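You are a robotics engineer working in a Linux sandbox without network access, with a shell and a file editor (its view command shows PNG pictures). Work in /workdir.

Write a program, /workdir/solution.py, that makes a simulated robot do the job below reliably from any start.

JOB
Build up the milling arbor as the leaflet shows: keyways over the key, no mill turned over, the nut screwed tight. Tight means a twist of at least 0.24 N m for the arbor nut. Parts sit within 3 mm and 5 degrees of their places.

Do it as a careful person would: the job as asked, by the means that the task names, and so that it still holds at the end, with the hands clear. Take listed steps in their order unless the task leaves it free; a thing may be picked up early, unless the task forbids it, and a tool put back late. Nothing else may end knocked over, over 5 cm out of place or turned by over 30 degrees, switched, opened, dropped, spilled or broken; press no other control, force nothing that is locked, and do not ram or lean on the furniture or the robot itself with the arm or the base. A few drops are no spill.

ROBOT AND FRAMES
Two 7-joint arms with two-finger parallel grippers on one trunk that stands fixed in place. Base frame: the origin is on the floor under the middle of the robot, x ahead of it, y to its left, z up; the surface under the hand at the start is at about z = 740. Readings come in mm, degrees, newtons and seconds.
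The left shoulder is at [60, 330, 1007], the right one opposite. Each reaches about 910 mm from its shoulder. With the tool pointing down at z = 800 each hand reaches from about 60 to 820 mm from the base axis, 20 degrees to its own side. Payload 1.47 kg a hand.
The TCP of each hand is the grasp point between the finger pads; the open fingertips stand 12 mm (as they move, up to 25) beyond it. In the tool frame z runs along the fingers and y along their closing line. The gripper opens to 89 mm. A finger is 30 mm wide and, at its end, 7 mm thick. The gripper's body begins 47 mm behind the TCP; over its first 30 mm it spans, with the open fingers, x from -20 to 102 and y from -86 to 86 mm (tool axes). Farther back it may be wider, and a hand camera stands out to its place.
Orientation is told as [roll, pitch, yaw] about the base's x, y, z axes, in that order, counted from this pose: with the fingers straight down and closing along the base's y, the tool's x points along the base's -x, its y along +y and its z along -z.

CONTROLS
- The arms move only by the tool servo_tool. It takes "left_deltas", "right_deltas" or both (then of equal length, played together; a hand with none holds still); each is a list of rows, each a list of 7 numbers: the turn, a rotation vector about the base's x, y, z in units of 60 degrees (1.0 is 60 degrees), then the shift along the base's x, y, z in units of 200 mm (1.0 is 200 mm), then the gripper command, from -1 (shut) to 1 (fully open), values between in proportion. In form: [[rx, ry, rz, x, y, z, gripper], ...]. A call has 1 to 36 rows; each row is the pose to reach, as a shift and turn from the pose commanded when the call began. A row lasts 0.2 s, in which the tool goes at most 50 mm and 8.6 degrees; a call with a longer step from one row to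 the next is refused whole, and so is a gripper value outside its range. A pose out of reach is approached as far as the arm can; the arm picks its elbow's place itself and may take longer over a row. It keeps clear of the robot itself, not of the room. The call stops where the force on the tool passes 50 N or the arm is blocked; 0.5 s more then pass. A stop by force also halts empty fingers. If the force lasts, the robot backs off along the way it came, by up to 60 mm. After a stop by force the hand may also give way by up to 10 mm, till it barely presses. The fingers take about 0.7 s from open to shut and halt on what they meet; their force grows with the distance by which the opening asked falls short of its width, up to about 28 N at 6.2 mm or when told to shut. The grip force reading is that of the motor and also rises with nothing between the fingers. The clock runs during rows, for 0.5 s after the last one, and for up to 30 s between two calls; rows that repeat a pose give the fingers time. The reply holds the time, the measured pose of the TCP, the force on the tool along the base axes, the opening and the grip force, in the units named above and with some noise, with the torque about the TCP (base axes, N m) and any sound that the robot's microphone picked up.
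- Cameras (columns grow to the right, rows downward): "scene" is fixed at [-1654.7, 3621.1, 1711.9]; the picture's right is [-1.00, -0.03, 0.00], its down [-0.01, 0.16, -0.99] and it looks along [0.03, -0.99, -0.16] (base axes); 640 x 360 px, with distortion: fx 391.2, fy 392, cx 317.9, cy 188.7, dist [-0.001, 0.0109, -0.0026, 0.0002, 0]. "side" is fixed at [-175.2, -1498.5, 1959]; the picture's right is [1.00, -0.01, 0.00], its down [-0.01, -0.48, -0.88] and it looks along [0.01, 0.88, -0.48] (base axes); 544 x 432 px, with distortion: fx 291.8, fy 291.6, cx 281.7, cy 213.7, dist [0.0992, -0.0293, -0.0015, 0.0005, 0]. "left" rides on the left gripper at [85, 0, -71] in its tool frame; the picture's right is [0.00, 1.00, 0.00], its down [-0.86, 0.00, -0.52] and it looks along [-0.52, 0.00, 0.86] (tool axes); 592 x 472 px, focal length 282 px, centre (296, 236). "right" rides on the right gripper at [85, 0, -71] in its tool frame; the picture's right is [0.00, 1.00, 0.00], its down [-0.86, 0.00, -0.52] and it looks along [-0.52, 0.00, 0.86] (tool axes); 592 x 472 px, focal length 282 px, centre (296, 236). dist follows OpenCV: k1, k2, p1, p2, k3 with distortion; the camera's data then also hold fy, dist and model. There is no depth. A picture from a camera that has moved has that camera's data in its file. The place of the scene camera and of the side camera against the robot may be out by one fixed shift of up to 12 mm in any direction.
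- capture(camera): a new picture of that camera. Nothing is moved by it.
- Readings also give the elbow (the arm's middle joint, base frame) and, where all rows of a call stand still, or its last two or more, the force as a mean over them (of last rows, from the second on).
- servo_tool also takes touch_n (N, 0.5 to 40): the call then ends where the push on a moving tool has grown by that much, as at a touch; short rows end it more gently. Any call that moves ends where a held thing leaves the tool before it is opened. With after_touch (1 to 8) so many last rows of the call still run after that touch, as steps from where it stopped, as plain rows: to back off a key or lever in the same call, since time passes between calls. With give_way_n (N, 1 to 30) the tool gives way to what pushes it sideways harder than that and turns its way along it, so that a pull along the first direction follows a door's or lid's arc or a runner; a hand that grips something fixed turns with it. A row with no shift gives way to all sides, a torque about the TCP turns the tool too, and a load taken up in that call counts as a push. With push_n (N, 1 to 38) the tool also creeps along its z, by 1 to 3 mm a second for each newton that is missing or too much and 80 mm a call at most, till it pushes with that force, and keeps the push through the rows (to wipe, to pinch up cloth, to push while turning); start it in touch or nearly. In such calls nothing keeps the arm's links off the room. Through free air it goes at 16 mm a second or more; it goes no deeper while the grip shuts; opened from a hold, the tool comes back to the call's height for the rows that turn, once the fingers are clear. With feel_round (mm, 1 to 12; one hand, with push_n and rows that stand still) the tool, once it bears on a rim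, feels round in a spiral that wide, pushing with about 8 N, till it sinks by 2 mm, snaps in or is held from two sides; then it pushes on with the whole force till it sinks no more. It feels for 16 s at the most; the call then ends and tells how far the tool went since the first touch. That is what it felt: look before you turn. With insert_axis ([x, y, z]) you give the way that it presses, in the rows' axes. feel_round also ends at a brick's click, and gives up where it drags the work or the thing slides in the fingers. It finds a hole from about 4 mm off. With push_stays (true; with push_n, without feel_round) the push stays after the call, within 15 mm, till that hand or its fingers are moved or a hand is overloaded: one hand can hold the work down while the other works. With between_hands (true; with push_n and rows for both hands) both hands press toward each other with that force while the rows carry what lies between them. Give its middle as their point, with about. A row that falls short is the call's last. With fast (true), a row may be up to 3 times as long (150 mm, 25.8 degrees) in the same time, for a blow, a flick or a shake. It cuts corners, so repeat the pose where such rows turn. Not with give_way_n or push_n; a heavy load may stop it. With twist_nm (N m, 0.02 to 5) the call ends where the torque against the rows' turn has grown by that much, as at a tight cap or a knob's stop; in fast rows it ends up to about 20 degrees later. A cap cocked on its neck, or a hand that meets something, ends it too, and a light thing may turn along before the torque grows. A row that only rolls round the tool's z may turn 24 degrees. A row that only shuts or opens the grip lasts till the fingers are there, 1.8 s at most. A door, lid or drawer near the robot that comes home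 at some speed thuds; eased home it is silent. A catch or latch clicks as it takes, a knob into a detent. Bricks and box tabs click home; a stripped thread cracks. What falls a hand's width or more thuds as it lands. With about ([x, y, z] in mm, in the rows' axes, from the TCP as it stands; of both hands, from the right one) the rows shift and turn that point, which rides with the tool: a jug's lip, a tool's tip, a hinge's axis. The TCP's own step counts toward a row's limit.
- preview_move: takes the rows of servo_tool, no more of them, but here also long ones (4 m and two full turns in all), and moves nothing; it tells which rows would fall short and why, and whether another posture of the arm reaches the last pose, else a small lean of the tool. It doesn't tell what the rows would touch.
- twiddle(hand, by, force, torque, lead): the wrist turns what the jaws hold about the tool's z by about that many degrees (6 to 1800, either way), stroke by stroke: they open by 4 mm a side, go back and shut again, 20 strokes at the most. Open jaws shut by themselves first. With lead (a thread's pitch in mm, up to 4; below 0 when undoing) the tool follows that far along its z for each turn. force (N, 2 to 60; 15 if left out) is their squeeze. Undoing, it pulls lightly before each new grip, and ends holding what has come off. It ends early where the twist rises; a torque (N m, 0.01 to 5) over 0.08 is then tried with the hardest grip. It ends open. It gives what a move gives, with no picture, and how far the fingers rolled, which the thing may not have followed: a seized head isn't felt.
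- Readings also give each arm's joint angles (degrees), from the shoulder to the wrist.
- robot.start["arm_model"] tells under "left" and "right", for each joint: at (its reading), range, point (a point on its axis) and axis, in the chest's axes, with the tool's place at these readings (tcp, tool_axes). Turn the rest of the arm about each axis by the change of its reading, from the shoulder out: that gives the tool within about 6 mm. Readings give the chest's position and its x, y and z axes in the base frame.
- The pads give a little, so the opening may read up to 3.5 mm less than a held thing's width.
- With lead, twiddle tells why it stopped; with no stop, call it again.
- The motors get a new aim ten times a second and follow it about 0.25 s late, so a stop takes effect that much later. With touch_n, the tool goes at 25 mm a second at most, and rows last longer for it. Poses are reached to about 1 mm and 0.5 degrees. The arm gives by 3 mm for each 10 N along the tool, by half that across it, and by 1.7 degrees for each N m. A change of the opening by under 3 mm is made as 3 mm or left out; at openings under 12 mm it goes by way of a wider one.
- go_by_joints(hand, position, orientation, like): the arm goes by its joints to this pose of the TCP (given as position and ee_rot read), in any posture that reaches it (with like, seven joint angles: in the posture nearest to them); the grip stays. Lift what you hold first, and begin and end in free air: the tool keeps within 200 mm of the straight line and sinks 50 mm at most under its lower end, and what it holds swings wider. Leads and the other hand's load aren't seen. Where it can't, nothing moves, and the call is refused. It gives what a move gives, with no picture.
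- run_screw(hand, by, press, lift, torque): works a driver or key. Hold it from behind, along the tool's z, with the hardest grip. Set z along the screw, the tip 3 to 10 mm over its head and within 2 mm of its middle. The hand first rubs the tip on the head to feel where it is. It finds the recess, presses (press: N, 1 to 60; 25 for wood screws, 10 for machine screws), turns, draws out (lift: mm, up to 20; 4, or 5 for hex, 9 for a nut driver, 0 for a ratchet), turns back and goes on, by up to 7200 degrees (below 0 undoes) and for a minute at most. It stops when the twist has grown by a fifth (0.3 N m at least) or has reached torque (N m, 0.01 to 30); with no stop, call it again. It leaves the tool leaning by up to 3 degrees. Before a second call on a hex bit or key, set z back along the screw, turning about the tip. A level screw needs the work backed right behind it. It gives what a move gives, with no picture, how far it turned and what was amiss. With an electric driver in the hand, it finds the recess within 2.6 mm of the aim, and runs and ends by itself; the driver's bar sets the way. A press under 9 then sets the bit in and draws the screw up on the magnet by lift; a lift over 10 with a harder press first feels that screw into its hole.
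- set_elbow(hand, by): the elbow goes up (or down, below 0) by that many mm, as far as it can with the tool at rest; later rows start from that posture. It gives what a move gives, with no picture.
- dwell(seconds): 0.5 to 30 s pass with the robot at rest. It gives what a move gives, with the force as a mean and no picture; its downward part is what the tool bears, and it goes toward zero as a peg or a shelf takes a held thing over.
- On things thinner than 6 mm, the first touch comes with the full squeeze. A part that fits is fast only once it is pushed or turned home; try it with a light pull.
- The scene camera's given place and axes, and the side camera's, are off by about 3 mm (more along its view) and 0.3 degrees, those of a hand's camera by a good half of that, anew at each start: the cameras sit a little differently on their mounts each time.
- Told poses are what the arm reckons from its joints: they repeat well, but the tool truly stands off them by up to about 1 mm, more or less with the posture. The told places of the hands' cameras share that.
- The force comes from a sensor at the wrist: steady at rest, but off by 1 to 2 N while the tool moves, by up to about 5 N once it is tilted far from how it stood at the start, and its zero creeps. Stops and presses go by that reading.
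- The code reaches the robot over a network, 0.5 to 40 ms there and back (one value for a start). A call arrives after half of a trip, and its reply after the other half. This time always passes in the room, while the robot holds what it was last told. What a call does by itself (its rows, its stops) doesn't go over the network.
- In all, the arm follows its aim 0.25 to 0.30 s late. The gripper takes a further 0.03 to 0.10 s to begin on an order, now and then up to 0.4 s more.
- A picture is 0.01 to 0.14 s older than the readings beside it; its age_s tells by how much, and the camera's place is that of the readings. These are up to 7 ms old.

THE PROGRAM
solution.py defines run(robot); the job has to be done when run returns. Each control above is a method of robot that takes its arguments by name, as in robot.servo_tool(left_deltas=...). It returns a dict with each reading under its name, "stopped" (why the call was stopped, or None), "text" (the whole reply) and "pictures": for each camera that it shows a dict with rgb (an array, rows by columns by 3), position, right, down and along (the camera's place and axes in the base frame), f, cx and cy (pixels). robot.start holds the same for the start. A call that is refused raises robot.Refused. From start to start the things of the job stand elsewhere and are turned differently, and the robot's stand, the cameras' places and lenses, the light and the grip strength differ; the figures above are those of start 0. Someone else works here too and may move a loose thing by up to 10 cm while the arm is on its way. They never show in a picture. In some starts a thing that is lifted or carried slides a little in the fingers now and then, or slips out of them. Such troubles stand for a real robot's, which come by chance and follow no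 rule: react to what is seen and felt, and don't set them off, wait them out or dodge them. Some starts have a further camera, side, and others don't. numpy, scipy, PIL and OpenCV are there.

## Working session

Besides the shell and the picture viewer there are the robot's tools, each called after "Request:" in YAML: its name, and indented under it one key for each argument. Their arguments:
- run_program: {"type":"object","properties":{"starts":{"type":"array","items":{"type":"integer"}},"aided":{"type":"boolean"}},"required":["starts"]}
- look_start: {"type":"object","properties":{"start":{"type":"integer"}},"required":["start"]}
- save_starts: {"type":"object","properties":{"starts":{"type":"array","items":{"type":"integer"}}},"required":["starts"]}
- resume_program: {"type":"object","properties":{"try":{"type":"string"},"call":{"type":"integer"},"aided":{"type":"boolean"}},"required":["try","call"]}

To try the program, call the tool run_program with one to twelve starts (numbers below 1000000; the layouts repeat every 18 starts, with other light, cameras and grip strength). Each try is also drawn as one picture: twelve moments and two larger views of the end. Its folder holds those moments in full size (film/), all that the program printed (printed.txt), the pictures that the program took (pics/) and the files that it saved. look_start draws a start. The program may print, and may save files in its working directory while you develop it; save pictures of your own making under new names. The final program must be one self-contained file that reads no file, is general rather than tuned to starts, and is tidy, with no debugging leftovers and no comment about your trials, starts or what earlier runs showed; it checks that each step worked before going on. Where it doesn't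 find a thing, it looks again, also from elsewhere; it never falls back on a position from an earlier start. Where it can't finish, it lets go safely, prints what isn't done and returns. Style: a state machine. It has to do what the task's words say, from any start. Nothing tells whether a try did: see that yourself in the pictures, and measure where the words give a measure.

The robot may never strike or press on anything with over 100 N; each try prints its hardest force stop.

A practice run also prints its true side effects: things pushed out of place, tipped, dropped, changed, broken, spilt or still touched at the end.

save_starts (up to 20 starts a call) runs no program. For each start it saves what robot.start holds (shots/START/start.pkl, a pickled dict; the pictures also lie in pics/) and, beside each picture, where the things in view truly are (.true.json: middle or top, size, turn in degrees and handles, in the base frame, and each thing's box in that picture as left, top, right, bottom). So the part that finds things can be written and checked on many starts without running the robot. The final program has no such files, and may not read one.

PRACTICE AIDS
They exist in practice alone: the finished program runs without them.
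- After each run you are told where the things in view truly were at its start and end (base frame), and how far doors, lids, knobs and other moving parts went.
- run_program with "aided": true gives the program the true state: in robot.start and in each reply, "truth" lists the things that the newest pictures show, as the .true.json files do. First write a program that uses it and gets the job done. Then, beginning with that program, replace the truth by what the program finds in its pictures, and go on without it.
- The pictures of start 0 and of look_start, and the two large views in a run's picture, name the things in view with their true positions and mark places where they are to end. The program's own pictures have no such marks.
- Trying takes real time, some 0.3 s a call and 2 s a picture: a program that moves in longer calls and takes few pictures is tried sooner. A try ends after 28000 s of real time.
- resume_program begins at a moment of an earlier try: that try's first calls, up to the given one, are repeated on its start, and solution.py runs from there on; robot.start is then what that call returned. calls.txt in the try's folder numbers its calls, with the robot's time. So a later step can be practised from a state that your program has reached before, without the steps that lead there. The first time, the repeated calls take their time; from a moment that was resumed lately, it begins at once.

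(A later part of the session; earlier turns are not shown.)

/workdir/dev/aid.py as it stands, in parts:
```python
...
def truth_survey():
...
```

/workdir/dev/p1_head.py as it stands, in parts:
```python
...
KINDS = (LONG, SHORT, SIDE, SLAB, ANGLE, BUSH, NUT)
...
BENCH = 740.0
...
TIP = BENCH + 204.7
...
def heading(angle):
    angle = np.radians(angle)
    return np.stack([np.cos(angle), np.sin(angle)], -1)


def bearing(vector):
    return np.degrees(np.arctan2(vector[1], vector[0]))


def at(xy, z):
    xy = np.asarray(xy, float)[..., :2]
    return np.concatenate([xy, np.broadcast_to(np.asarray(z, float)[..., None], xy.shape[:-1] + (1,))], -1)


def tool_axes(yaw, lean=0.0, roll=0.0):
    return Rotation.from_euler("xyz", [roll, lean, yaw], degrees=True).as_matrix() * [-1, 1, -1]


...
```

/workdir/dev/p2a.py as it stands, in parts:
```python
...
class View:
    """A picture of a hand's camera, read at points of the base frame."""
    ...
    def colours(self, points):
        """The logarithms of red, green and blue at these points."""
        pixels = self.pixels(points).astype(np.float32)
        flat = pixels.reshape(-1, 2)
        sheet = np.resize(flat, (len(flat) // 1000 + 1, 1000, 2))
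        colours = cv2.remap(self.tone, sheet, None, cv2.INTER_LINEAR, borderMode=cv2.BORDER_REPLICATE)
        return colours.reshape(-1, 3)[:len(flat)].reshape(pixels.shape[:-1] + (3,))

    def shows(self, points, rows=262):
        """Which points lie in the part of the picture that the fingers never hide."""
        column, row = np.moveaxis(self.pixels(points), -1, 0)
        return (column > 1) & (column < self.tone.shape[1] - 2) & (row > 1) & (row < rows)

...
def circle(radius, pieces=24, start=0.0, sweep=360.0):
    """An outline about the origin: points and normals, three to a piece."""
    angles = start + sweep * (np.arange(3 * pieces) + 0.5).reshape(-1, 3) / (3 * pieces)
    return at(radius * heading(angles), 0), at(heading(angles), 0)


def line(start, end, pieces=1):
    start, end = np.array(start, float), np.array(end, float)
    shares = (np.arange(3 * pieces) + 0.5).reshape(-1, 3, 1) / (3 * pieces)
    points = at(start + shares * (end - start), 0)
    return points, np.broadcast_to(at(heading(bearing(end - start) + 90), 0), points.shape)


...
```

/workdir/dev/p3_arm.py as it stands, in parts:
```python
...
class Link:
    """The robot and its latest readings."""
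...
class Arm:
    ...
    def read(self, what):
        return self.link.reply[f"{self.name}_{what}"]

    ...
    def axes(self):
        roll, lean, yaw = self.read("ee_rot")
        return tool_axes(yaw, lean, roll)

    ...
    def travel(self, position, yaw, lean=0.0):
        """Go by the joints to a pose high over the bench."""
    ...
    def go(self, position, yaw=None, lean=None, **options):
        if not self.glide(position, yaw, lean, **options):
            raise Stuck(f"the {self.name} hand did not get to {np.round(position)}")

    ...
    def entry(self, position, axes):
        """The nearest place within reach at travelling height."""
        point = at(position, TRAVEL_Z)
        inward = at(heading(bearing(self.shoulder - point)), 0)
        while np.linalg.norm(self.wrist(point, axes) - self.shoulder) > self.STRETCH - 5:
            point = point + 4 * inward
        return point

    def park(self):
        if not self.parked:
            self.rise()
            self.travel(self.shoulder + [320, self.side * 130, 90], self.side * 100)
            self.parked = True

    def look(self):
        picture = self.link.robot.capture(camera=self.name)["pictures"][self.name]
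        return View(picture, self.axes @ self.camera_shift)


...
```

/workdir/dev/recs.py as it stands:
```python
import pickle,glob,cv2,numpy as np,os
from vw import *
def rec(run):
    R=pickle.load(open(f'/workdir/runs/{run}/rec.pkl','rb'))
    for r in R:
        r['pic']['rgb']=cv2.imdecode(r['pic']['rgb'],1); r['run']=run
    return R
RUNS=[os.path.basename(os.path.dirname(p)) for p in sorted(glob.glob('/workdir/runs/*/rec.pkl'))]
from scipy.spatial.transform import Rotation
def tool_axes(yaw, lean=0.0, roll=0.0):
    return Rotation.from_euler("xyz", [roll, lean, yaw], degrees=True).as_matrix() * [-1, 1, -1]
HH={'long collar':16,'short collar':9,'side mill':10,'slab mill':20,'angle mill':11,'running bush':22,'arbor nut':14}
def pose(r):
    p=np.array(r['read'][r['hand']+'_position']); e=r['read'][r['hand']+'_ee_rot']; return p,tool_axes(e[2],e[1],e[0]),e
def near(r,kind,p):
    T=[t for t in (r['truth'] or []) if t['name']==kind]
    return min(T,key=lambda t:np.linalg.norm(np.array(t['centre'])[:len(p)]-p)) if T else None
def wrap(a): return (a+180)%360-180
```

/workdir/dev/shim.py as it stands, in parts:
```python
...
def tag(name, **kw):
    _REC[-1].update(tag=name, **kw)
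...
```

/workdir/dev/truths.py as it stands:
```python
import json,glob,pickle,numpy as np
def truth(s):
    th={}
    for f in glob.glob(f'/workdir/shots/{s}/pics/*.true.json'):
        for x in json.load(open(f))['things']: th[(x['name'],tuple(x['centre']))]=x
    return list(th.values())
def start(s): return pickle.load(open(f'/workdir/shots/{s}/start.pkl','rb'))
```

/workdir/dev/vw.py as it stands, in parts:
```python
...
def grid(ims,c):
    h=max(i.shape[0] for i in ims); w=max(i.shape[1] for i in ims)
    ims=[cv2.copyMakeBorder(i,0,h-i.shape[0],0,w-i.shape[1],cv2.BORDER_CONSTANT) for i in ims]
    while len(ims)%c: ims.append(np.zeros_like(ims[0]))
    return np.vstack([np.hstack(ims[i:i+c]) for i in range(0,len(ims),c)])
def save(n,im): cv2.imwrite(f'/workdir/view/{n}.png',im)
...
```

View /workdir/view/a.png

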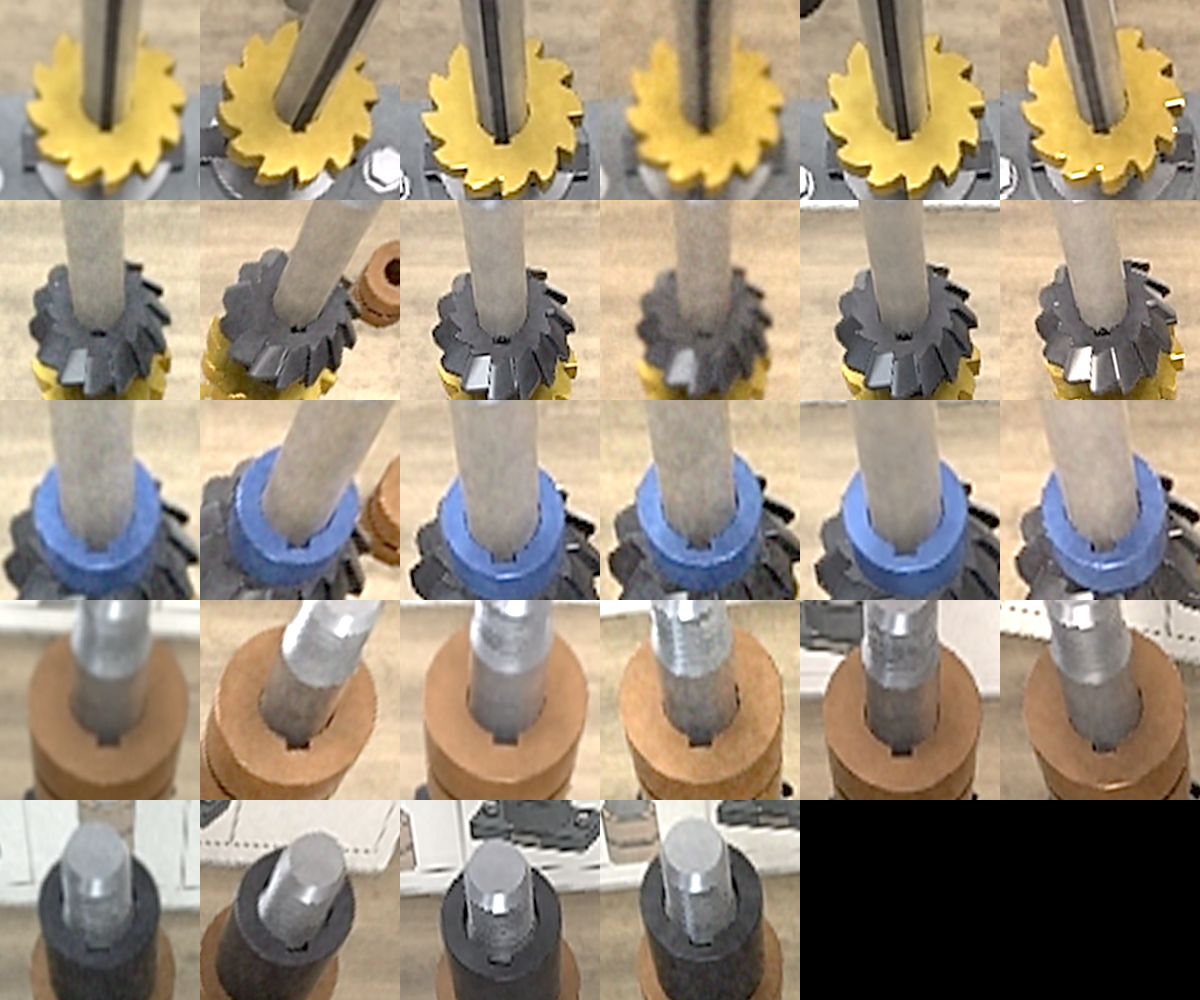

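```bash
cd /workdir/dev; cat > collect.py <<'E'
class Job:
    def __init__(self, robot):
        self.link = Link(robot)
        self.arms = [Arm(self.link, "left"), Arm(self.link, "right")]
    def run(self):
        for arm in self.arms: arm.park()
        for arm in self.arms:
            for y in (440, 250, 60):
                arm.travel(np.array([560, arm.side * y, 1080.0]), arm.side * 90)
                arm.look(); tag('survey')
            arm.park()
        arbor, leaflet, parts = truth_survey()
        arm = self.arms[0 if arbor.xy[1] > 0 else 1]
        xy = arbor.xy + np.random.uniform(-2, 2, 2)
        outward = bearing(xy - arm.shoulder[:2])
        yaws = outward + arm.side * np.array([45, 135, 225, 315])
        arm.travel(arm.entry(xy, tool_axes(0)), yaws[0])
        arm.look(); tag('plate', arbor=arbor.xy)
        arm.go(at(xy, TIP + 42))
        for yaw in yaws:
            arm.go(at(xy, TIP + 18), yaw, 0)
            arm.look(); tag('gauge', arbor=arbor.xy)
        yaw = -arm.side * 90
        arm.go(at(xy, TIP + 18), yaw, 0)
        arm.go(at(xy + 75 * heading(yaw) + [-20, 0], TIP + 18), yaw, 0)
        arm.look(); tag('top', arbor=arbor.xy)
E
cat p1_head.py p2a.py p3_arm.py collect.py <(tail -n +3 aid.py) shim.py > ../solution.py; python -c "import ast;ast.parse(open('/workdir/solution.py').read())"
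```

```text
(no output)
```

Request:
run_program:
  starts: [18,19,20,21,22,23,24,25,26,27,28,29]
  aided: true

```text
start 18: the program ran to its end; ended at 39 s after 30 calls; force stops 0; side effects: none; picture: runs/009_start18/film.png
truly, at the start (base frame, mm): long collar middle [701.0, 177.0, 748.0], turned 25.0 degrees; side mill middle [718.0, -254.0, 745.0], turned -160.0 degrees; short collar middle [436.0, 153.0, 744.0], turned 65.0 degrees; slab mill middle [446.0, -62.0, 750.0], turned 153.0 degrees; short collar middle [498.0, 34.0, 744.0], turned -45.0 degrees; side mill middle [731.0, -168.0, 745.0], turned 152.0 degrees; long collar middle [507.0, 94.0, 748.0], turned -115.0 degrees; angle mill middle [652.0, -143.0, 745.0], turned -175.0 degrees; short collar middle [723.0, 7.0, 744.0], turned -46.0 degrees; running bush middle [645.0, -421.0, 751.0], turned -14.0 degrees; long collar middle [771.0, 322.0, 748.0], turned -4.0 degrees; arbor nut middle [602.0, 192.0, 747.0], turned -124.0 degrees
truly, at the end (base frame, mm): long collar middle [701.0, 177.0, 748.0], turned 25.0 degrees; side mill middle [718.0, -254.0, 745.0], turned -160.0 degrees; short collar middle [436.0, 153.0, 744.0], turned 65.0 degrees; slab mill middle [446.0, -62.0, 750.0], turned 153.0 degrees; short collar middle [498.0, 34.0, 744.0], turned -45.0 degrees; side mill middle [731.0, -168.0, 745.0], turned 152.0 degrees; long collar middle [507.0, 94.0, 748.0], turned -115.0 degrees; angle mill middle [652.0, -143.0, 745.0], turned -175.0 degrees; short collar middle [723.0, 7.0, 744.0], turned -46.0 degrees; running bush middle [645.0, -421.0, 751.0], turned -14.0 degrees; long collar middle [771.0, 322.0, 748.0], turned -4.0 degrees; arbor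 nut middle [602.0, 192.0, 747.0], turned -124.0 degrees; leaflet middle [881.0, -7.0, 873.0], turned -89.0 degrees

start 19: the program ran to its end; ended at 39 s after 30 calls; force stops 0; side effects: none; picture: runs/009_start19/film.png
truly, at the start (base frame, mm): long collar middle [416.0, 366.0, 748.0], turned -177.0 degrees; side mill middle [661.0, 299.0, 745.0], turned 5.0 degrees; short collar middle [673.0, 152.0, 744.0], turned 144.0 degrees; slab mill middle [554.0, -4.0, 750.0], turned 71.0 degrees; short collar middle [745.0, 490.0, 744.0], turned -146.0 degrees; side mill middle [723.0, 64.0, 745.0], turned -137.0 degrees; long collar middle [734.0, 369.0, 748.0], turned 96.0 degrees; angle mill middle [462.0, 210.0, 745.0], turned 37.0 degrees; short collar middle [555.0, 270.0, 744.0], turned 25.0 degrees; running bush middle [647.0, 49.0, 751.0], turned 76.0 degrees; long collar middle [642.0, 447.0, 748.0], turned 102.0 degrees; arbor nut middle [470.0, 485.0, 747.0], turned -131.0 degrees
truly, at the end (base frame, mm): short collar middle [673.0, 152.0, 744.0], turned 144.0 degrees; slab mill middle [554.0, -4.0, 750.0], turned 71.0 degrees; side mill middle [723.0, 64.0, 745.0], turned -137.0 degrees; angle mill middle [462.0, 210.0, 745.0], turned 37.0 degrees; running bush middle [647.0, 49.0, 751.0], turned 76.0 degrees; leaflet middle [872.0, 226.0, 873.0], turned -90.0 degrees; cover nut middle [570.0, -530.0, 747.0], turned 90.0 degrees; wear plate middle [560.0, -660.0, 759.0], turned -90.0 degrees; cover nut middle [640.0, -530.0, 747.0], turned 90.0 degrees; plate rest middle [560.0, -660.0, 748.0], turned -90.0 degrees

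start 20: the program ran to its end; ended at 36 s after 30 calls; force stops 0; side effects: none; picture: runs/009_start20/film.png
truly, at the start (base frame, mm): long collar middle [707.0, 312.0, 748.0], turned 37.0 degrees; side mill middle [714.0, -60.0, 745.0], turned 100.0 degrees; short collar middle [482.0, 69.0, 744.0], turned -128.0 degrees; slab mill middle [449.0, -3.0, 750.0], turned 52.0 degrees; short collar middle [386.0, 48.0, 744.0], turned 143.0 degrees; side mill middle [694.0, -401.0, 745.0], turned -85.0 degrees; long collar middle [714.0, 126.0, 748.0], turned 0.0 degrees; angle mill middle [516.0, -120.0, 745.0], turned -150.0 degrees; short collar middle [780.0, 256.0, 744.0], turned -17.0 degrees; running bush middle [545.0, -411.0, 751.0], turned -23.0 degrees; long collar middle [489.0, 352.0, 748.0], turned 96.0 degrees; arbor nut middle [622.0, 186.0, 747.0], turned -147.0 degrees
truly, at the end (base frame, mm): long collar middle [707.0, 312.0, 748.0], turned 37.0 degrees; side mill middle [714.0, -60.0, 745.0], turned 100.0 degrees; short collar middle [482.0, 69.0, 744.0], turned -128.0 degrees; slab mill middle [449.0, -3.0, 750.0], turned 52.0 degrees; short collar middle [386.0, 48.0, 744.0], turned 143.0 degrees; long collar middle [714.0, 126.0, 748.0], turned 0.0 degrees; short collar middle [780.0, 256.0, 744.0], turned -17.0 degrees; long collar middle [489.0, 352.0, 748.0], turned 96.0 degrees; arbor nut middle [622.0, 186.0, 747.0], turned -147.0 degrees; leaflet middle [877.0, -76.0, 873.0], turned -91.0 degrees

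start 21: the program ran to its end; ended at 38 s after 30 calls; force stops 0; side effects: none; picture: runs/009_start21/film.png
truly, at the start (base frame, mm): long collar middle [455.0, -117.0, 748.0], turned 117.0 degrees; side mill middle [768.0, -408.0, 745.0], turned 84.0 degrees; short collar middle [738.0, 166.0, 744.0], turned -20.0 degrees; slab mill middle [591.0, -330.0, 750.0], turned 48.0 degrees; short collar middle [544.0, 223.0, 744.0], turned -20.0 degrees; side mill middle [431.0, -366.0, 745.0], turned 50.0 degrees; long collar middle [544.0, 292.0, 748.0], turned 110.0 degrees; angle mill middle [487.0, -238.0, 745.0], turned 92.0 degrees; short collar middle [708.0, -60.0, 744.0], turned 151.0 degrees; running bush middle [611.0, -227.0, 751.0], turned 160.0 degrees; long collar middle [452.0, 91.0, 748.0], turned -94.0 degrees; arbor nut middle [671.0, 303.0, 747.0], turned -65.0 degrees
truly, at the end (base frame, mm): short collar middle [738.0, 166.0, 744.0], turned -20.0 degrees; short collar middle [544.0, 223.0, 744.0], turned -20.0 degrees; long collar middle [544.0, 292.0, 748.0], turned 110.0 degrees; short collar middle [708.0, -60.0, 744.0], turned 151.0 degrees; long collar middle [452.0, 91.0, 748.0], turned -94.0 degrees; arbor nut middle [671.0, 303.0, 747.0], turned -65.0 degrees; leaflet middle [878.0, -66.0, 873.0], turned -92.0 degrees

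start 22: the program ran to its end; ended at 39 s after 30 calls; force stops 0; side effects: none; picture: runs/009_start22/film.png
truly, at the start (base frame, mm): long collar middle [739.0, -255.0, 748.0], turned 141.0 degrees; side mill middle [506.0, -374.0, 745.0], turned -138.0 degrees; short collar middle [634.0, -98.0, 744.0], turned 133.0 degrees; slab mill middle [675.0, -277.0, 750.0], turned 165.0 degrees; short collar middle [745.0, -159.0, 744.0], turned -116.0 degrees; side mill middle [577.0, -544.0, 745.0], turned -42.0 degrees; long collar middle [620.0, 165.0, 748.0], turned 99.0 degrees; angle mill middle [758.0, -470.0, 745.0], turned 168.0 degrees; short collar middle [511.0, 113.0, 744.0], turned 174.0 degrees; running bush middle [689.0, -347.0, 751.0], turned 55.0 degrees; long collar middle [455.0, 77.0, 748.0], turned -24.0 degrees; arbor nut middle [662.0, 44.0, 747.0], turned 27.0 degrees
truly, at the end (base frame, mm): side mill middle [506.0, -374.0, 745.0], turned -138.0 degrees; slab mill middle [675.0, -277.0, 750.0], turned 165.0 degrees; side mill middle [577.0, -544.0, 745.0], turned -42.0 degrees; long collar middle [620.0, 165.0, 748.0], turned 99.0 degrees; angle mill middle [758.0, -470.0, 745.0], turned 168.0 degrees; short collar middle [511.0, 113.0, 744.0], turned 174.0 degrees; running bush middle [689.0, -347.0, 751.0], turned 55.0 degrees; long collar middle [455.0, 77.0, 748.0], turned -24.0 degrees; arbor nut middle [662.0, 44.0, 747.0], turned 27.0 degrees; leaflet middle [890.0, -179.0, 873.0], turned -93.0 degrees

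start 23: the program ran to its end; ended at 40 s after 30 calls; force stops 0; side effects: none; picture: runs/009_start23/film.png
truly, at the start (base frame, mm): long collar middle [494.0, 417.0, 748.0], turned 16.0 degrees; side mill middle [519.0, 14.0, 745.0], turned 9.0 degrees; short collar middle [520.0, 135.0, 744.0], turned 82.0 degrees; slab mill middle [494.0, -213.0, 750.0], turned 81.0 degrees; short collar middle [757.0, 94.0, 744.0], turned -113.0 degrees; side mill middle [734.0, -82.0, 745.0], turned -151.0 degrees; long collar middle [703.0, 237.0, 748.0], turned -35.0 degrees; angle mill middle [489.0, -102.0, 745.0], turned -136.0 degrees; short collar middle [731.0, 163.0, 744.0], turned -49.0 degrees; running bush middle [656.0, -202.0, 751.0], turned 102.0 degrees; long collar middle [509.0, 206.0, 748.0], turned -29.0 degrees; arbor nut middle [707.0, 308.0, 747.0], turned -2.0 degrees
truly, at the end (base frame, mm): long collar middle [494.0, 417.0, 748.0], turned 16.0 degrees; side mill middle [519.0, 14.0, 745.0], turned 9.0 degrees; short collar middle [520.0, 135.0, 744.0], turned 82.0 degrees; slab mill middle [494.0, -213.0, 750.0], turned 81.0 degrees; short collar middle [757.0, 94.0, 744.0], turned -113.0 degrees; side mill middle [734.0, -82.0, 745.0], turned -151.0 degrees; long collar middle [703.0, 237.0, 748.0], turned -35.0 degrees; angle mill middle [489.0, -102.0, 745.0], turned -136.0 degrees; short collar middle [731.0, 163.0, 744.0], turned -49.0 degrees; running bush middle [656.0, -202.0, 751.0], turned 102.0 degrees; long collar middle [509.0, 206.0, 748.0], turned -29.0 degrees; arbor nut middle [707.0, 308.0, 747.0], turned -2.0 degrees; leaflet middle [938.0, 80.0, 873.0], turned -89.0 degrees

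start 24: the program ran to its end; ended at 37 s after 30 calls; force stops 0; side effects: none; picture: runs/009_start24/film.png
truly, at the start (base frame, mm): long collar middle [687.0, 107.0, 748.0], turned 86.0 degrees; side mill middle [680.0, -123.0, 745.0], turned 87.0 degrees; short collar middle [701.0, 258.0, 744.0], turned -55.0 degrees; slab mill middle [570.0, -133.0, 750.0], turned 100.0 degrees; short collar middle [657.0, 315.0, 744.0], turned -100.0 degrees; side mill middle [604.0, -1.0, 745.0], turned -5.0 degrees; long collar middle [594.0, 425.0, 748.0], turned 89.0 degrees; angle mill middle [566.0, 253.0, 745.0], turned 115.0 degrees; short collar middle [492.0, 491.0, 744.0], turned -123.0 degrees; running bush middle [379.0, -94.0, 751.0], turned 133.0 degrees; long collar middle [429.0, 274.0, 748.0], turned 139.0 degrees; arbor nut middle [437.0, 547.0, 747.0], turned 155.0 degrees
truly, at the end (base frame, mm): long collar middle [687.0, 107.0, 748.0], turned 86.0 degrees; side mill middle [680.0, -123.0, 745.0], turned 87.0 degrees; slab mill middle [570.0, -133.0, 750.0], turned 100.0 degrees; side mill middle [604.0, -1.0, 745.0], turned -5.0 degrees; running bush middle [379.0, -94.0, 751.0], turned 133.0 degrees; leaflet middle [862.0, 140.0, 873.0], turned -94.0 degrees; cover nut middle [570.0, -530.0, 747.0], turned 90.0 degrees; wear plate middle [560.0, -660.0, 759.0], turned -90.0 degrees; cover nut middle [640.0, -530.0, 747.0], turned 90.0 degrees; plate rest middle [560.0, -660.0, 748.0], turned -90.0 degrees

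start 25: the program ran to its end; ended at 38 s after 30 calls; force stops 0; side effects: none; picture: runs/009_start25/film.png
truly, at the start (base frame, mm): long collar middle [719.0, 228.0, 748.0], turned -154.0 degrees; side mill middle [769.0, 55.0, 745.0], turned 87.0 degrees; short collar middle [788.0, 439.0, 744.0], turned -121.0 degrees; slab mill middle [619.0, -218.0, 750.0], turned 153.0 degrees; short collar middle [567.0, 288.0, 744.0], turned 4.0 degrees; side mill middle [603.0, -23.0, 745.0], turned 108.0 degrees; long collar middle [600.0, 342.0, 748.0], turned 169.0 degrees; angle mill middle [501.0, -76.0, 745.0], turned 86.0 degrees; short collar middle [637.0, 259.0, 744.0], turned -1.0 degrees; running bush middle [759.0, -91.0, 751.0], turned 145.0 degrees; long collar middle [694.0, 298.0, 748.0], turned -138.0 degrees; arbor nut middle [679.0, 431.0, 747.0], turned -154.0 degrees
truly, at the end (base frame, mm): side mill middle [769.0, 55.0, 745.0], turned 87.0 degrees; slab mill middle [619.0, -218.0, 750.0], turned 153.0 degrees; side mill middle [603.0, -23.0, 745.0], turned 108.0 degrees; angle mill middle [501.0, -76.0, 745.0], turned 86.0 degrees; running bush middle [759.0, -91.0, 751.0], turned 145.0 degrees; leaflet middle [929.0, 150.0, 873.0], turned -91.0 degrees; cover nut middle [620.0, -580.0, 747.0], turned 90.0 degrees

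start 26: the program ran to its end; ended at 36 s after 30 calls; force stops 0; side effects: none; picture: runs/009_start26/film.png
truly, at the start (base frame, mm): long collar middle [553.0, -49.0, 748.0], turned 132.0 degrees; side mill middle [617.0, -255.0, 745.0], turned 57.0 degrees; short collar middle [605.0, 199.0, 744.0], turned 38.0 degrees; slab mill middle [729.0, 30.0, 750.0], turned -88.0 degrees; short collar middle [520.0, 298.0, 744.0], turned 67.0 degrees; side mill middle [716.0, -91.0, 745.0], turned 101.0 degrees; long collar middle [653.0, -46.0, 748.0], turned -105.0 degrees; angle mill middle [500.0, 109.0, 745.0], turned -35.0 degrees; short collar middle [695.0, 153.0, 744.0], turned -137.0 degrees; running bush middle [564.0, -125.0, 751.0], turned -15.0 degrees; long collar middle [684.0, 240.0, 748.0], turned -116.0 degrees; arbor nut middle [565.0, 384.0, 747.0], turned 64.0 degrees
truly, at the end (base frame, mm): long collar middle [553.0, -49.0, 748.0], turned 132.0 degrees; side mill middle [617.0, -255.0, 745.0], turned 57.0 degrees; slab mill middle [729.0, 30.0, 750.0], turned -88.0 degrees; side mill middle [716.0, -91.0, 745.0], turned 101.0 degrees; long collar middle [653.0, -46.0, 748.0], turned -105.0 degrees; angle mill middle [500.0, 109.0, 745.0], turned -35.0 degrees; running bush middle [564.0, -125.0, 751.0], turned -15.0 degrees; leaflet middle [884.0, 116.0, 873.0], turned -85.0 degrees; cover nut middle [570.0, -630.0, 747.0], turned 90.0 degrees

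start 27: the program ran to its end; ended at 39 s after 30 calls; force stops 0; side effects: none; picture: runs/009_start27/film.png
truly, at the start (base frame, mm): long collar middle [605.0, 176.0, 748.0], turned 138.0 degrees; side mill middle [457.0, -96.0, 745.0], turned -141.0 degrees; short collar middle [638.0, 394.0, 744.0], turned -154.0 degrees; slab mill middle [747.0, -144.0, 750.0], turned -96.0 degrees; short collar middle [505.0, 115.0, 744.0], turned 60.0 degrees; side mill middle [436.0, 65.0, 745.0], turned 114.0 degrees; long collar middle [464.0, 386.0, 748.0], turned 163.0 degrees; angle mill middle [610.0, -90.0, 745.0], turned -88.0 degrees; short collar middle [664.0, 217.0, 744.0], turned 57.0 degrees; running bush middle [520.0, -297.0, 751.0], turned 85.0 degrees; long collar middle [676.0, 100.0, 748.0], turned -146.0 degrees; arbor nut middle [594.0, 289.0, 747.0], turned -39.0 degrees
truly, at the end (base frame, mm): side mill middle [457.0, -96.0, 745.0], turned -141.0 degrees; slab mill middle [747.0, -144.0, 750.0], turned -96.0 degrees; short collar middle [505.0, 115.0, 744.0], turned 60.0 degrees; side mill middle [436.0, 65.0, 745.0], turned 114.0 degrees; angle mill middle [610.0, -90.0, 745.0], turned -88.0 degrees; running bush middle [520.0, -297.0, 751.0], turned 85.0 degrees; long collar middle [676.0, 100.0, 748.0], turned -146.0 degrees; arbor nut middle [594.0, 289.0, 747.0], turned -39.0 degrees; leaflet middle [849.0, 161.0, 873.0], turned -90.0 degrees; cover nut middle [570.0, -630.0, 747.0], turned 90.0 degrees

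start 28: the program ran to its end; ended at 37 s after 30 calls; force stops 0; side effects: none; picture: runs/009_start28/film.png
truly, at the start (base frame, mm): long collar middle [546.0, 414.0, 748.0], turned -55.0 degrees; side mill middle [664.0, 183.0, 745.0], turned 18.0 degrees; short collar middle [633.0, 328.0, 744.0], turned 70.0 degrees; slab mill middle [632.0, -271.0, 750.0], turned -13.0 degrees; short collar middle [541.0, 311.0, 744.0], turned -18.0 degrees; side mill middle [570.0, -116.0, 745.0], turned -67.0 degrees; long collar middle [639.0, 483.0, 748.0], turned -126.0 degrees; angle mill middle [653.0, -154.0, 745.0], turned -164.0 degrees; short collar middle [682.0, 110.0, 744.0], turned 119.0 degrees; running bush middle [770.0, -150.0, 751.0], turned 3.0 degrees; long collar middle [446.0, 237.0, 748.0], turned 47.0 degrees; arbor nut middle [554.0, 206.0, 747.0], turned 7.0 degrees
truly, at the end (base frame, mm): slab mill middle [632.0, -271.0, 750.0], turned -13.0 degrees; side mill middle [570.0, -116.0, 745.0], turned -67.0 degrees; angle mill middle [653.0, -154.0, 745.0], turned -164.0 degrees; short collar middle [682.0, 110.0, 744.0], turned 119.0 degrees; running bush middle [770.0, -150.0, 751.0], turned 3.0 degrees; leaflet middle [868.0, 123.0, 873.0], turned -99.0 degrees; cover nut middle [570.0, -580.0, 747.0], turned 90.0 degrees

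start 29: the program ran to its end; ended at 38 s after 30 calls; force stops 0; side effects: none; picture: runs/009_start29/film.png
truly, at the start (base frame, mm): long collar middle [686.0, 9.0, 748.0], turned -53.0 degrees; side mill middle [766.0, -61.0, 745.0], turned -63.0 degrees; short collar middle [587.0, 460.0, 744.0], turned 24.0 degrees; slab mill middle [629.0, -174.0, 750.0], turned -69.0 degrees; short collar middle [692.0, 351.0, 744.0], turned 123.0 degrees; side mill middle [559.0, -304.0, 745.0], turned -26.0 degrees; long collar middle [562.0, 151.0, 748.0], turned -125.0 degrees; angle mill middle [613.0, -8.0, 745.0], turned -8.0 degrees; short collar middle [600.0, 297.0, 744.0], turned 107.0 degrees; running bush middle [405.0, -88.0, 751.0], turned 160.0 degrees; long collar middle [628.0, 230.0, 748.0], turned -139.0 degrees; arbor nut middle [597.0, 370.0, 747.0], turned -88.0 degrees
truly, at the end (base frame, mm): long collar middle [686.0, 9.0, 748.0], turned -53.0 degrees; side mill middle [766.0, -61.0, 745.0], turned -63.0 degrees; slab mill middle [629.0, -174.0, 750.0], turned -69.0 degrees; side mill middle [559.0, -304.0, 745.0], turned -26.0 degrees; long collar middle [562.0, 151.0, 748.0], turned -125.0 degrees; angle mill middle [613.0, -8.0, 745.0], turned -8.0 degrees; running bush middle [405.0, -88.0, 751.0], turned 160.0 degrees; leaflet middle [939.0, 53.0, 873.0], turned -86.0 degrees; cover nut middle [620.0, -580.0, 747.0], turned 90.0 degrees
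```

```bash
cd /workdir/dev; cat > s1.py <<'E'
from recs import *
for f in ('p1_head','p2a','p2b'): exec(open(f+'.py').read())
ims=[]
for run in [r for r in RUNS if r.startswith('009')][:12:2]:
    R=[r for r in rec(run) if r['tag']=='survey']
    X,Y=np.meshgrid(np.arange(920,280,-2.2),np.arange(700,-700,-2.2),indexing='ij')
    P=at(np.stack([X,Y],-1),745); out=np.zeros(P.shape); best=np.full(X.shape,1e9)
    for r in R:
        v=View(r['pic']); d=np.linalg.norm(P-v.origin-at(120*v.axes[2,:2]/.5,0),axis=-1); m=v.shows(P)&(d<best)
        out[m]=np.exp(v.colours(P))[m]-8; best[m]=d[m]
    ims.append(out[...,::-1].clip(0,255).astype(np.uint8))
save('a',grid(ims,2))
E
python s1.py
```

```text
(no output)
```

View /workdir/view/a.png

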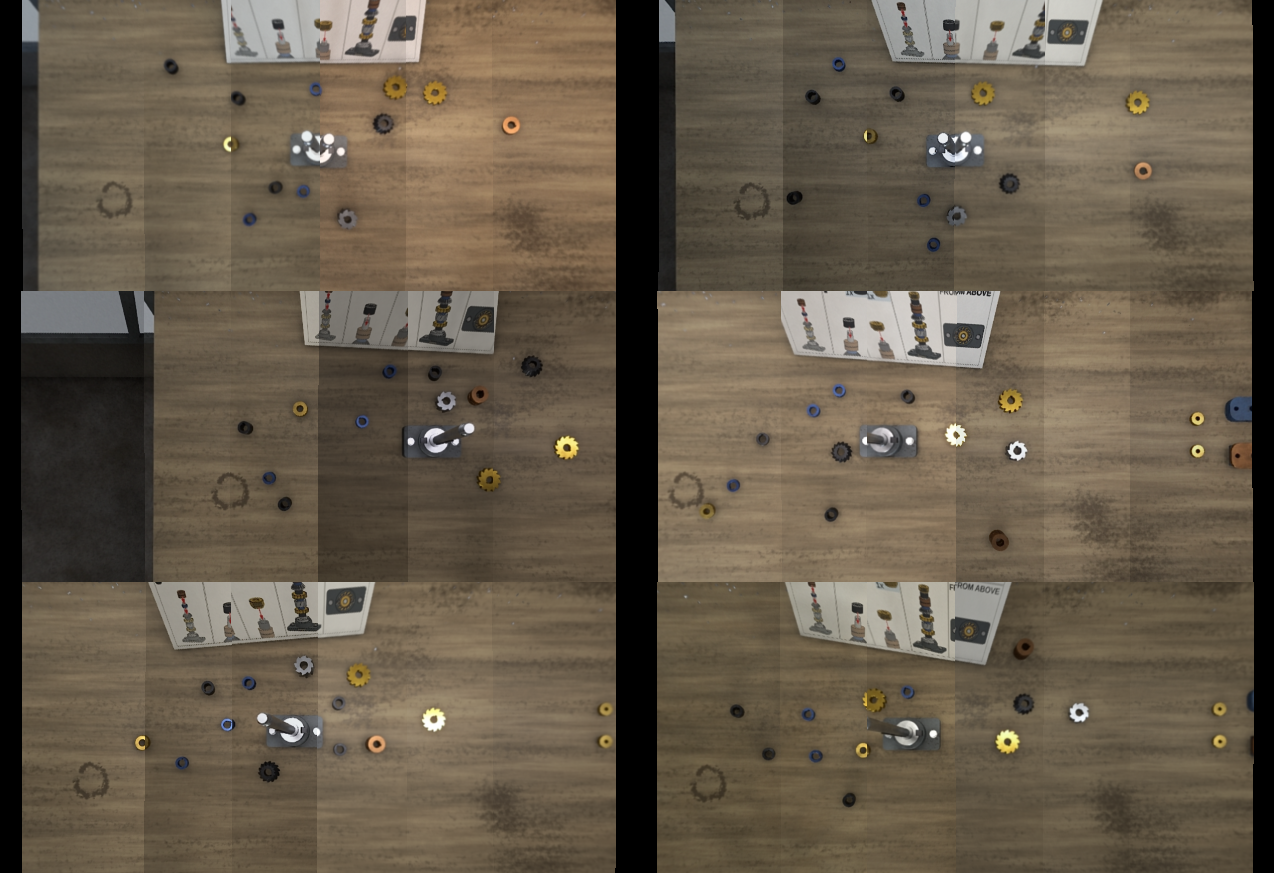

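```bash
cd /workdir/dev; cat > p2c.py <<'E'

# ---------------------------------------------------------------- the bench from above

CELL = 1.5
GRID = np.stack(np.meshgrid(np.arange(290.0, 930, CELL), np.arange(-760.0, 760, CELL), indexing="ij"), -1)
TO_TINT = np.array([[1 / 3, 1, 0.5], [1 / 3, -1, 0.5], [1 / 3, 0, -1]], np.float32)


def tint_map(view):
    """The bench as a map of lightness, redness and yellowness, each less that of the wood around, and what is seen."""
    points = at(GRID, BENCH + 8)
    seen = view.shows(points)
    tint = view.colours(points) @ TO_TINT
    warm = seen & (tint[..., 2] > np.percentile(tint[seen][:, 2], 90) - 0.16)
    wood = np.median(tint[warm], 0)
    for _ in range(2):
        off = np.abs(tint - wood)
        plain = (seen & (off[..., 0] < 0.7) & (off[..., 1] < 0.08) & (off[..., 2] < 0.13)).astype(np.float32)
        weight = cv2.blur(plain, (61, 61))[..., None]
        wood = (cv2.blur(tint * plain[..., None], (61, 61)) + 0.01 * wood) / (weight + 0.01)
    return tint - wood, seen

E
cat > s2.py <<'E'
from recs import *
from truths import truth
import matplotlib; matplotlib.use('Agg'); import matplotlib.pyplot as plt
for f in ('p1_head','p2a','p2b','p2c'): exec(open(f+'.py').read())
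K={k.name:k for k in KINDS}; D={}
for run in [r for r in RUNS if r[:3] in('009','008')]:
    R=[r for r in rec(run) if r['tag']=='survey']
    th={(t['name'],tuple(t['centre'])):t for r in R for t in r['truth']}
    for r in R:
        v=View(r['pic']); T,seen=tint_map(v)
        for t in th.values():
            if t['name'] not in K: continue
            k=K[t['name']]; d=np.linalg.norm(GRID-t['centre'][:2],axis=-1); m=(d>9)&(d<k.diameter/2-1.5)
            if seen[d<40].all(): D.setdefault(k.name,[]).append(T[m].mean(0))
        i=np.argwhere(seen); i=i[np.random.choice(len(i),60)]
        D.setdefault('any',[]).extend(cv2.blur(T,(5,5))[i[:,0],i[:,1]])
fig,ax=plt.subplots(1,2,figsize=(13,6.5))
col={'any':'lime','long collar':'k','short collar':'b','side mill':'gold','slab mill':'gray','angle mill':'m','running bush':'r','arbor nut':'orange'}
for k in col:
    L=np.array(D[k]); ax[0].scatter(L[:,2],L[:,1],c=col[k],s=3 if k=='any' else 14,label=k); ax[1].scatter(L[:,2],L[:,0],c=col[k],s=3 if k=='any' else 14)
ax[0].legend(); ax[0].grid(); ax[1].grid(); plt.tight_layout(); plt.savefig('/workdir/view/a.png',dpi=90)
E
python s2.py
```

```text
Traceback (most recent call last):
  File "/workdir/dev/s2.py", line 3, in <module>
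    import matplotlib; matplotlib.use('Agg'); import matplotlib.pyplot as plt
    ^^^^^^^^^^^^^^^^^
ModuleNotFoundError: No module named 'matplotlib'
```

View /workdir/view/a.png

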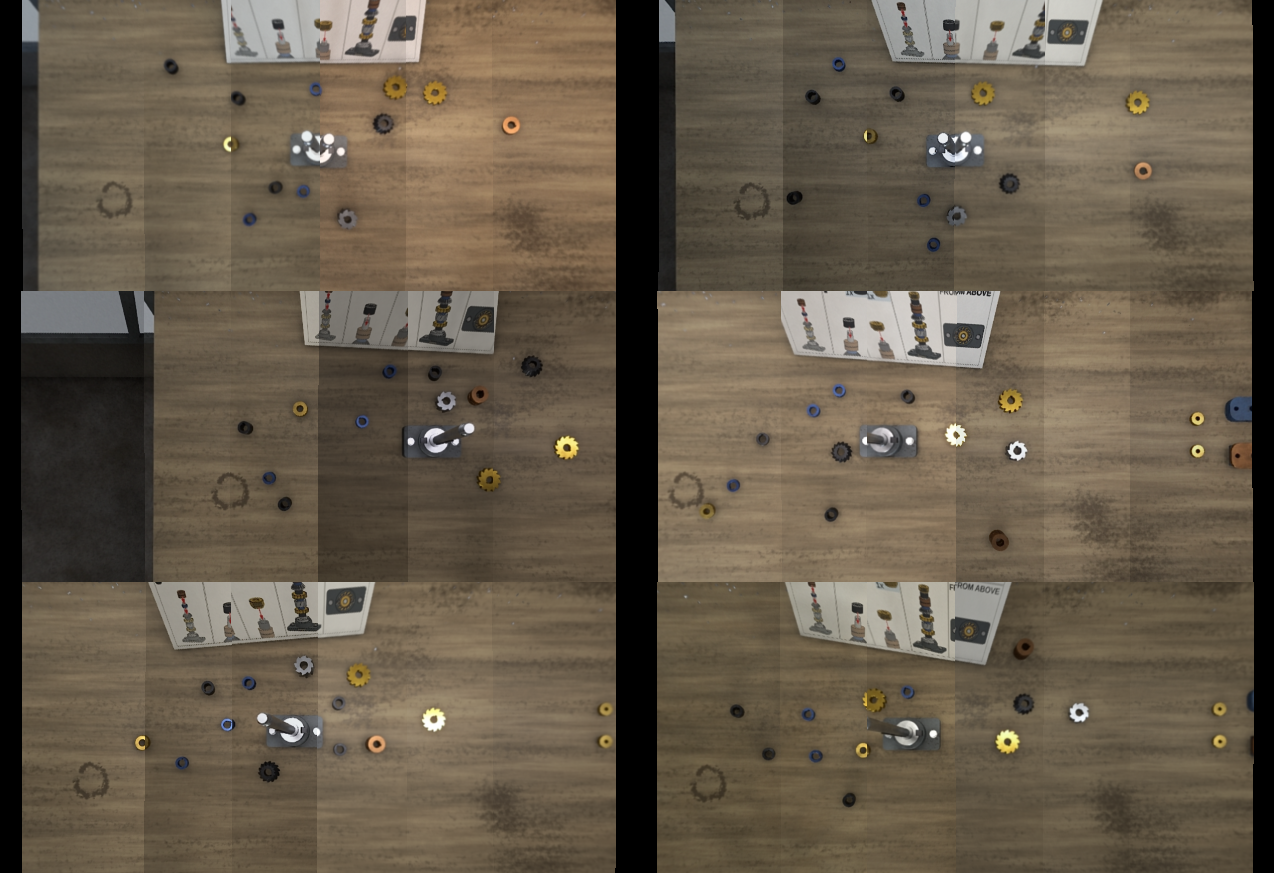

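```bash
cd /workdir/dev; sed -i '/matplotlib/d; /^fig,ax/,$d' s2.py; cat >> s2.py <<'E'
col={'any':(0,200,0),'long collar':(0,0,0),'short collar':(255,0,0),'side mill':(0,200,230),'slab mill':(150,150,150),'angle mill':(255,0,255),'running bush':(0,0,255),'arbor nut':(0,120,255)}
im=np.full((520,1100,3),255,np.uint8)
for g in np.arange(-1.2,1.3,0.2):
    for o in (0,550): cv2.line(im,(int(o+275+g*220),0),(int(o+275+g*220),520),(225,225,225) if abs(g)>.01 else (90,90,90))
    cv2.line(im,(0,int(260-g*500)),(550,int(260-g*500)),(225,225,225) if abs(g)>.01 else (90,90,90))
    cv2.line(im,(550,int(260-g*200)),(1100,int(260-g*200)),(225,225,225) if abs(g)>.01 else (90,90,90))
for k in col:
    L=np.array(D[k]); print(k,len(L),np.percentile(L,[0,5,50,95,100],axis=0).T.round(2).tolist())
    for l in L:
        cv2.circle(im,(int(275+l[2]*220),int(260-l[1]*500)),1 if k=='any' else 3,col[k],-1); cv2.circle(im,(int(825+l[2]*220),int(260-l[0]*200)),1 if k=='any' else 3,col[k],-1)
save('a',im)
E
python s2.py
```

```text
any 6240 [[-1.52, -0.17, 0.01, 0.47, 1.39], [-0.46, -0.1, -0.0, 0.01, 0.36], [-0.8, -0.21, -0.0, 0.01, 0.89]]
long collar 99 [[-1.4, -1.3, -0.82, -0.28, -0.14], [-0.12, -0.1, -0.07, -0.03, -0.01], [-0.3, -0.27, -0.22, -0.13, -0.07]]
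short collar 98 [[-0.71, -0.53, -0.19, 0.06, 0.27], [-0.36, -0.34, -0.27, -0.14, -0.05], [-0.8, -0.78, -0.68, -0.4, -0.14]]
side mill 66 [[-0.48, -0.37, 0.0, 0.62, 0.71], [-0.22, -0.11, 0.07, 0.09, 0.11], [-0.35, -0.12, 0.64, 0.69, 0.74]]
slab mill 35 [[-0.42, -0.16, 0.29, 0.66, 0.76], [-0.14, -0.13, -0.11, -0.08, -0.07], [-0.3, -0.29, -0.24, -0.2, -0.17]]
angle mill 26 [[-0.83, -0.82, -0.69, -0.54, -0.53], [-0.09, -0.08, -0.06, -0.05, -0.05], [-0.23, -0.21, -0.18, -0.16, -0.15]]
running bush 38 [[-0.93, -0.89, -0.53, 0.31, 0.34], [0.17, 0.18, 0.24, 0.29, 0.31], [0.25, 0.26, 0.34, 0.41, 0.41]]
arbor nut 33 [[-0.55, -0.38, 0.1, 0.67, 0.77], [-0.12, -0.06, 0.05, 0.09, 0.1], [-0.04, 0.17, 0.43, 0.52, 0.54]]
```

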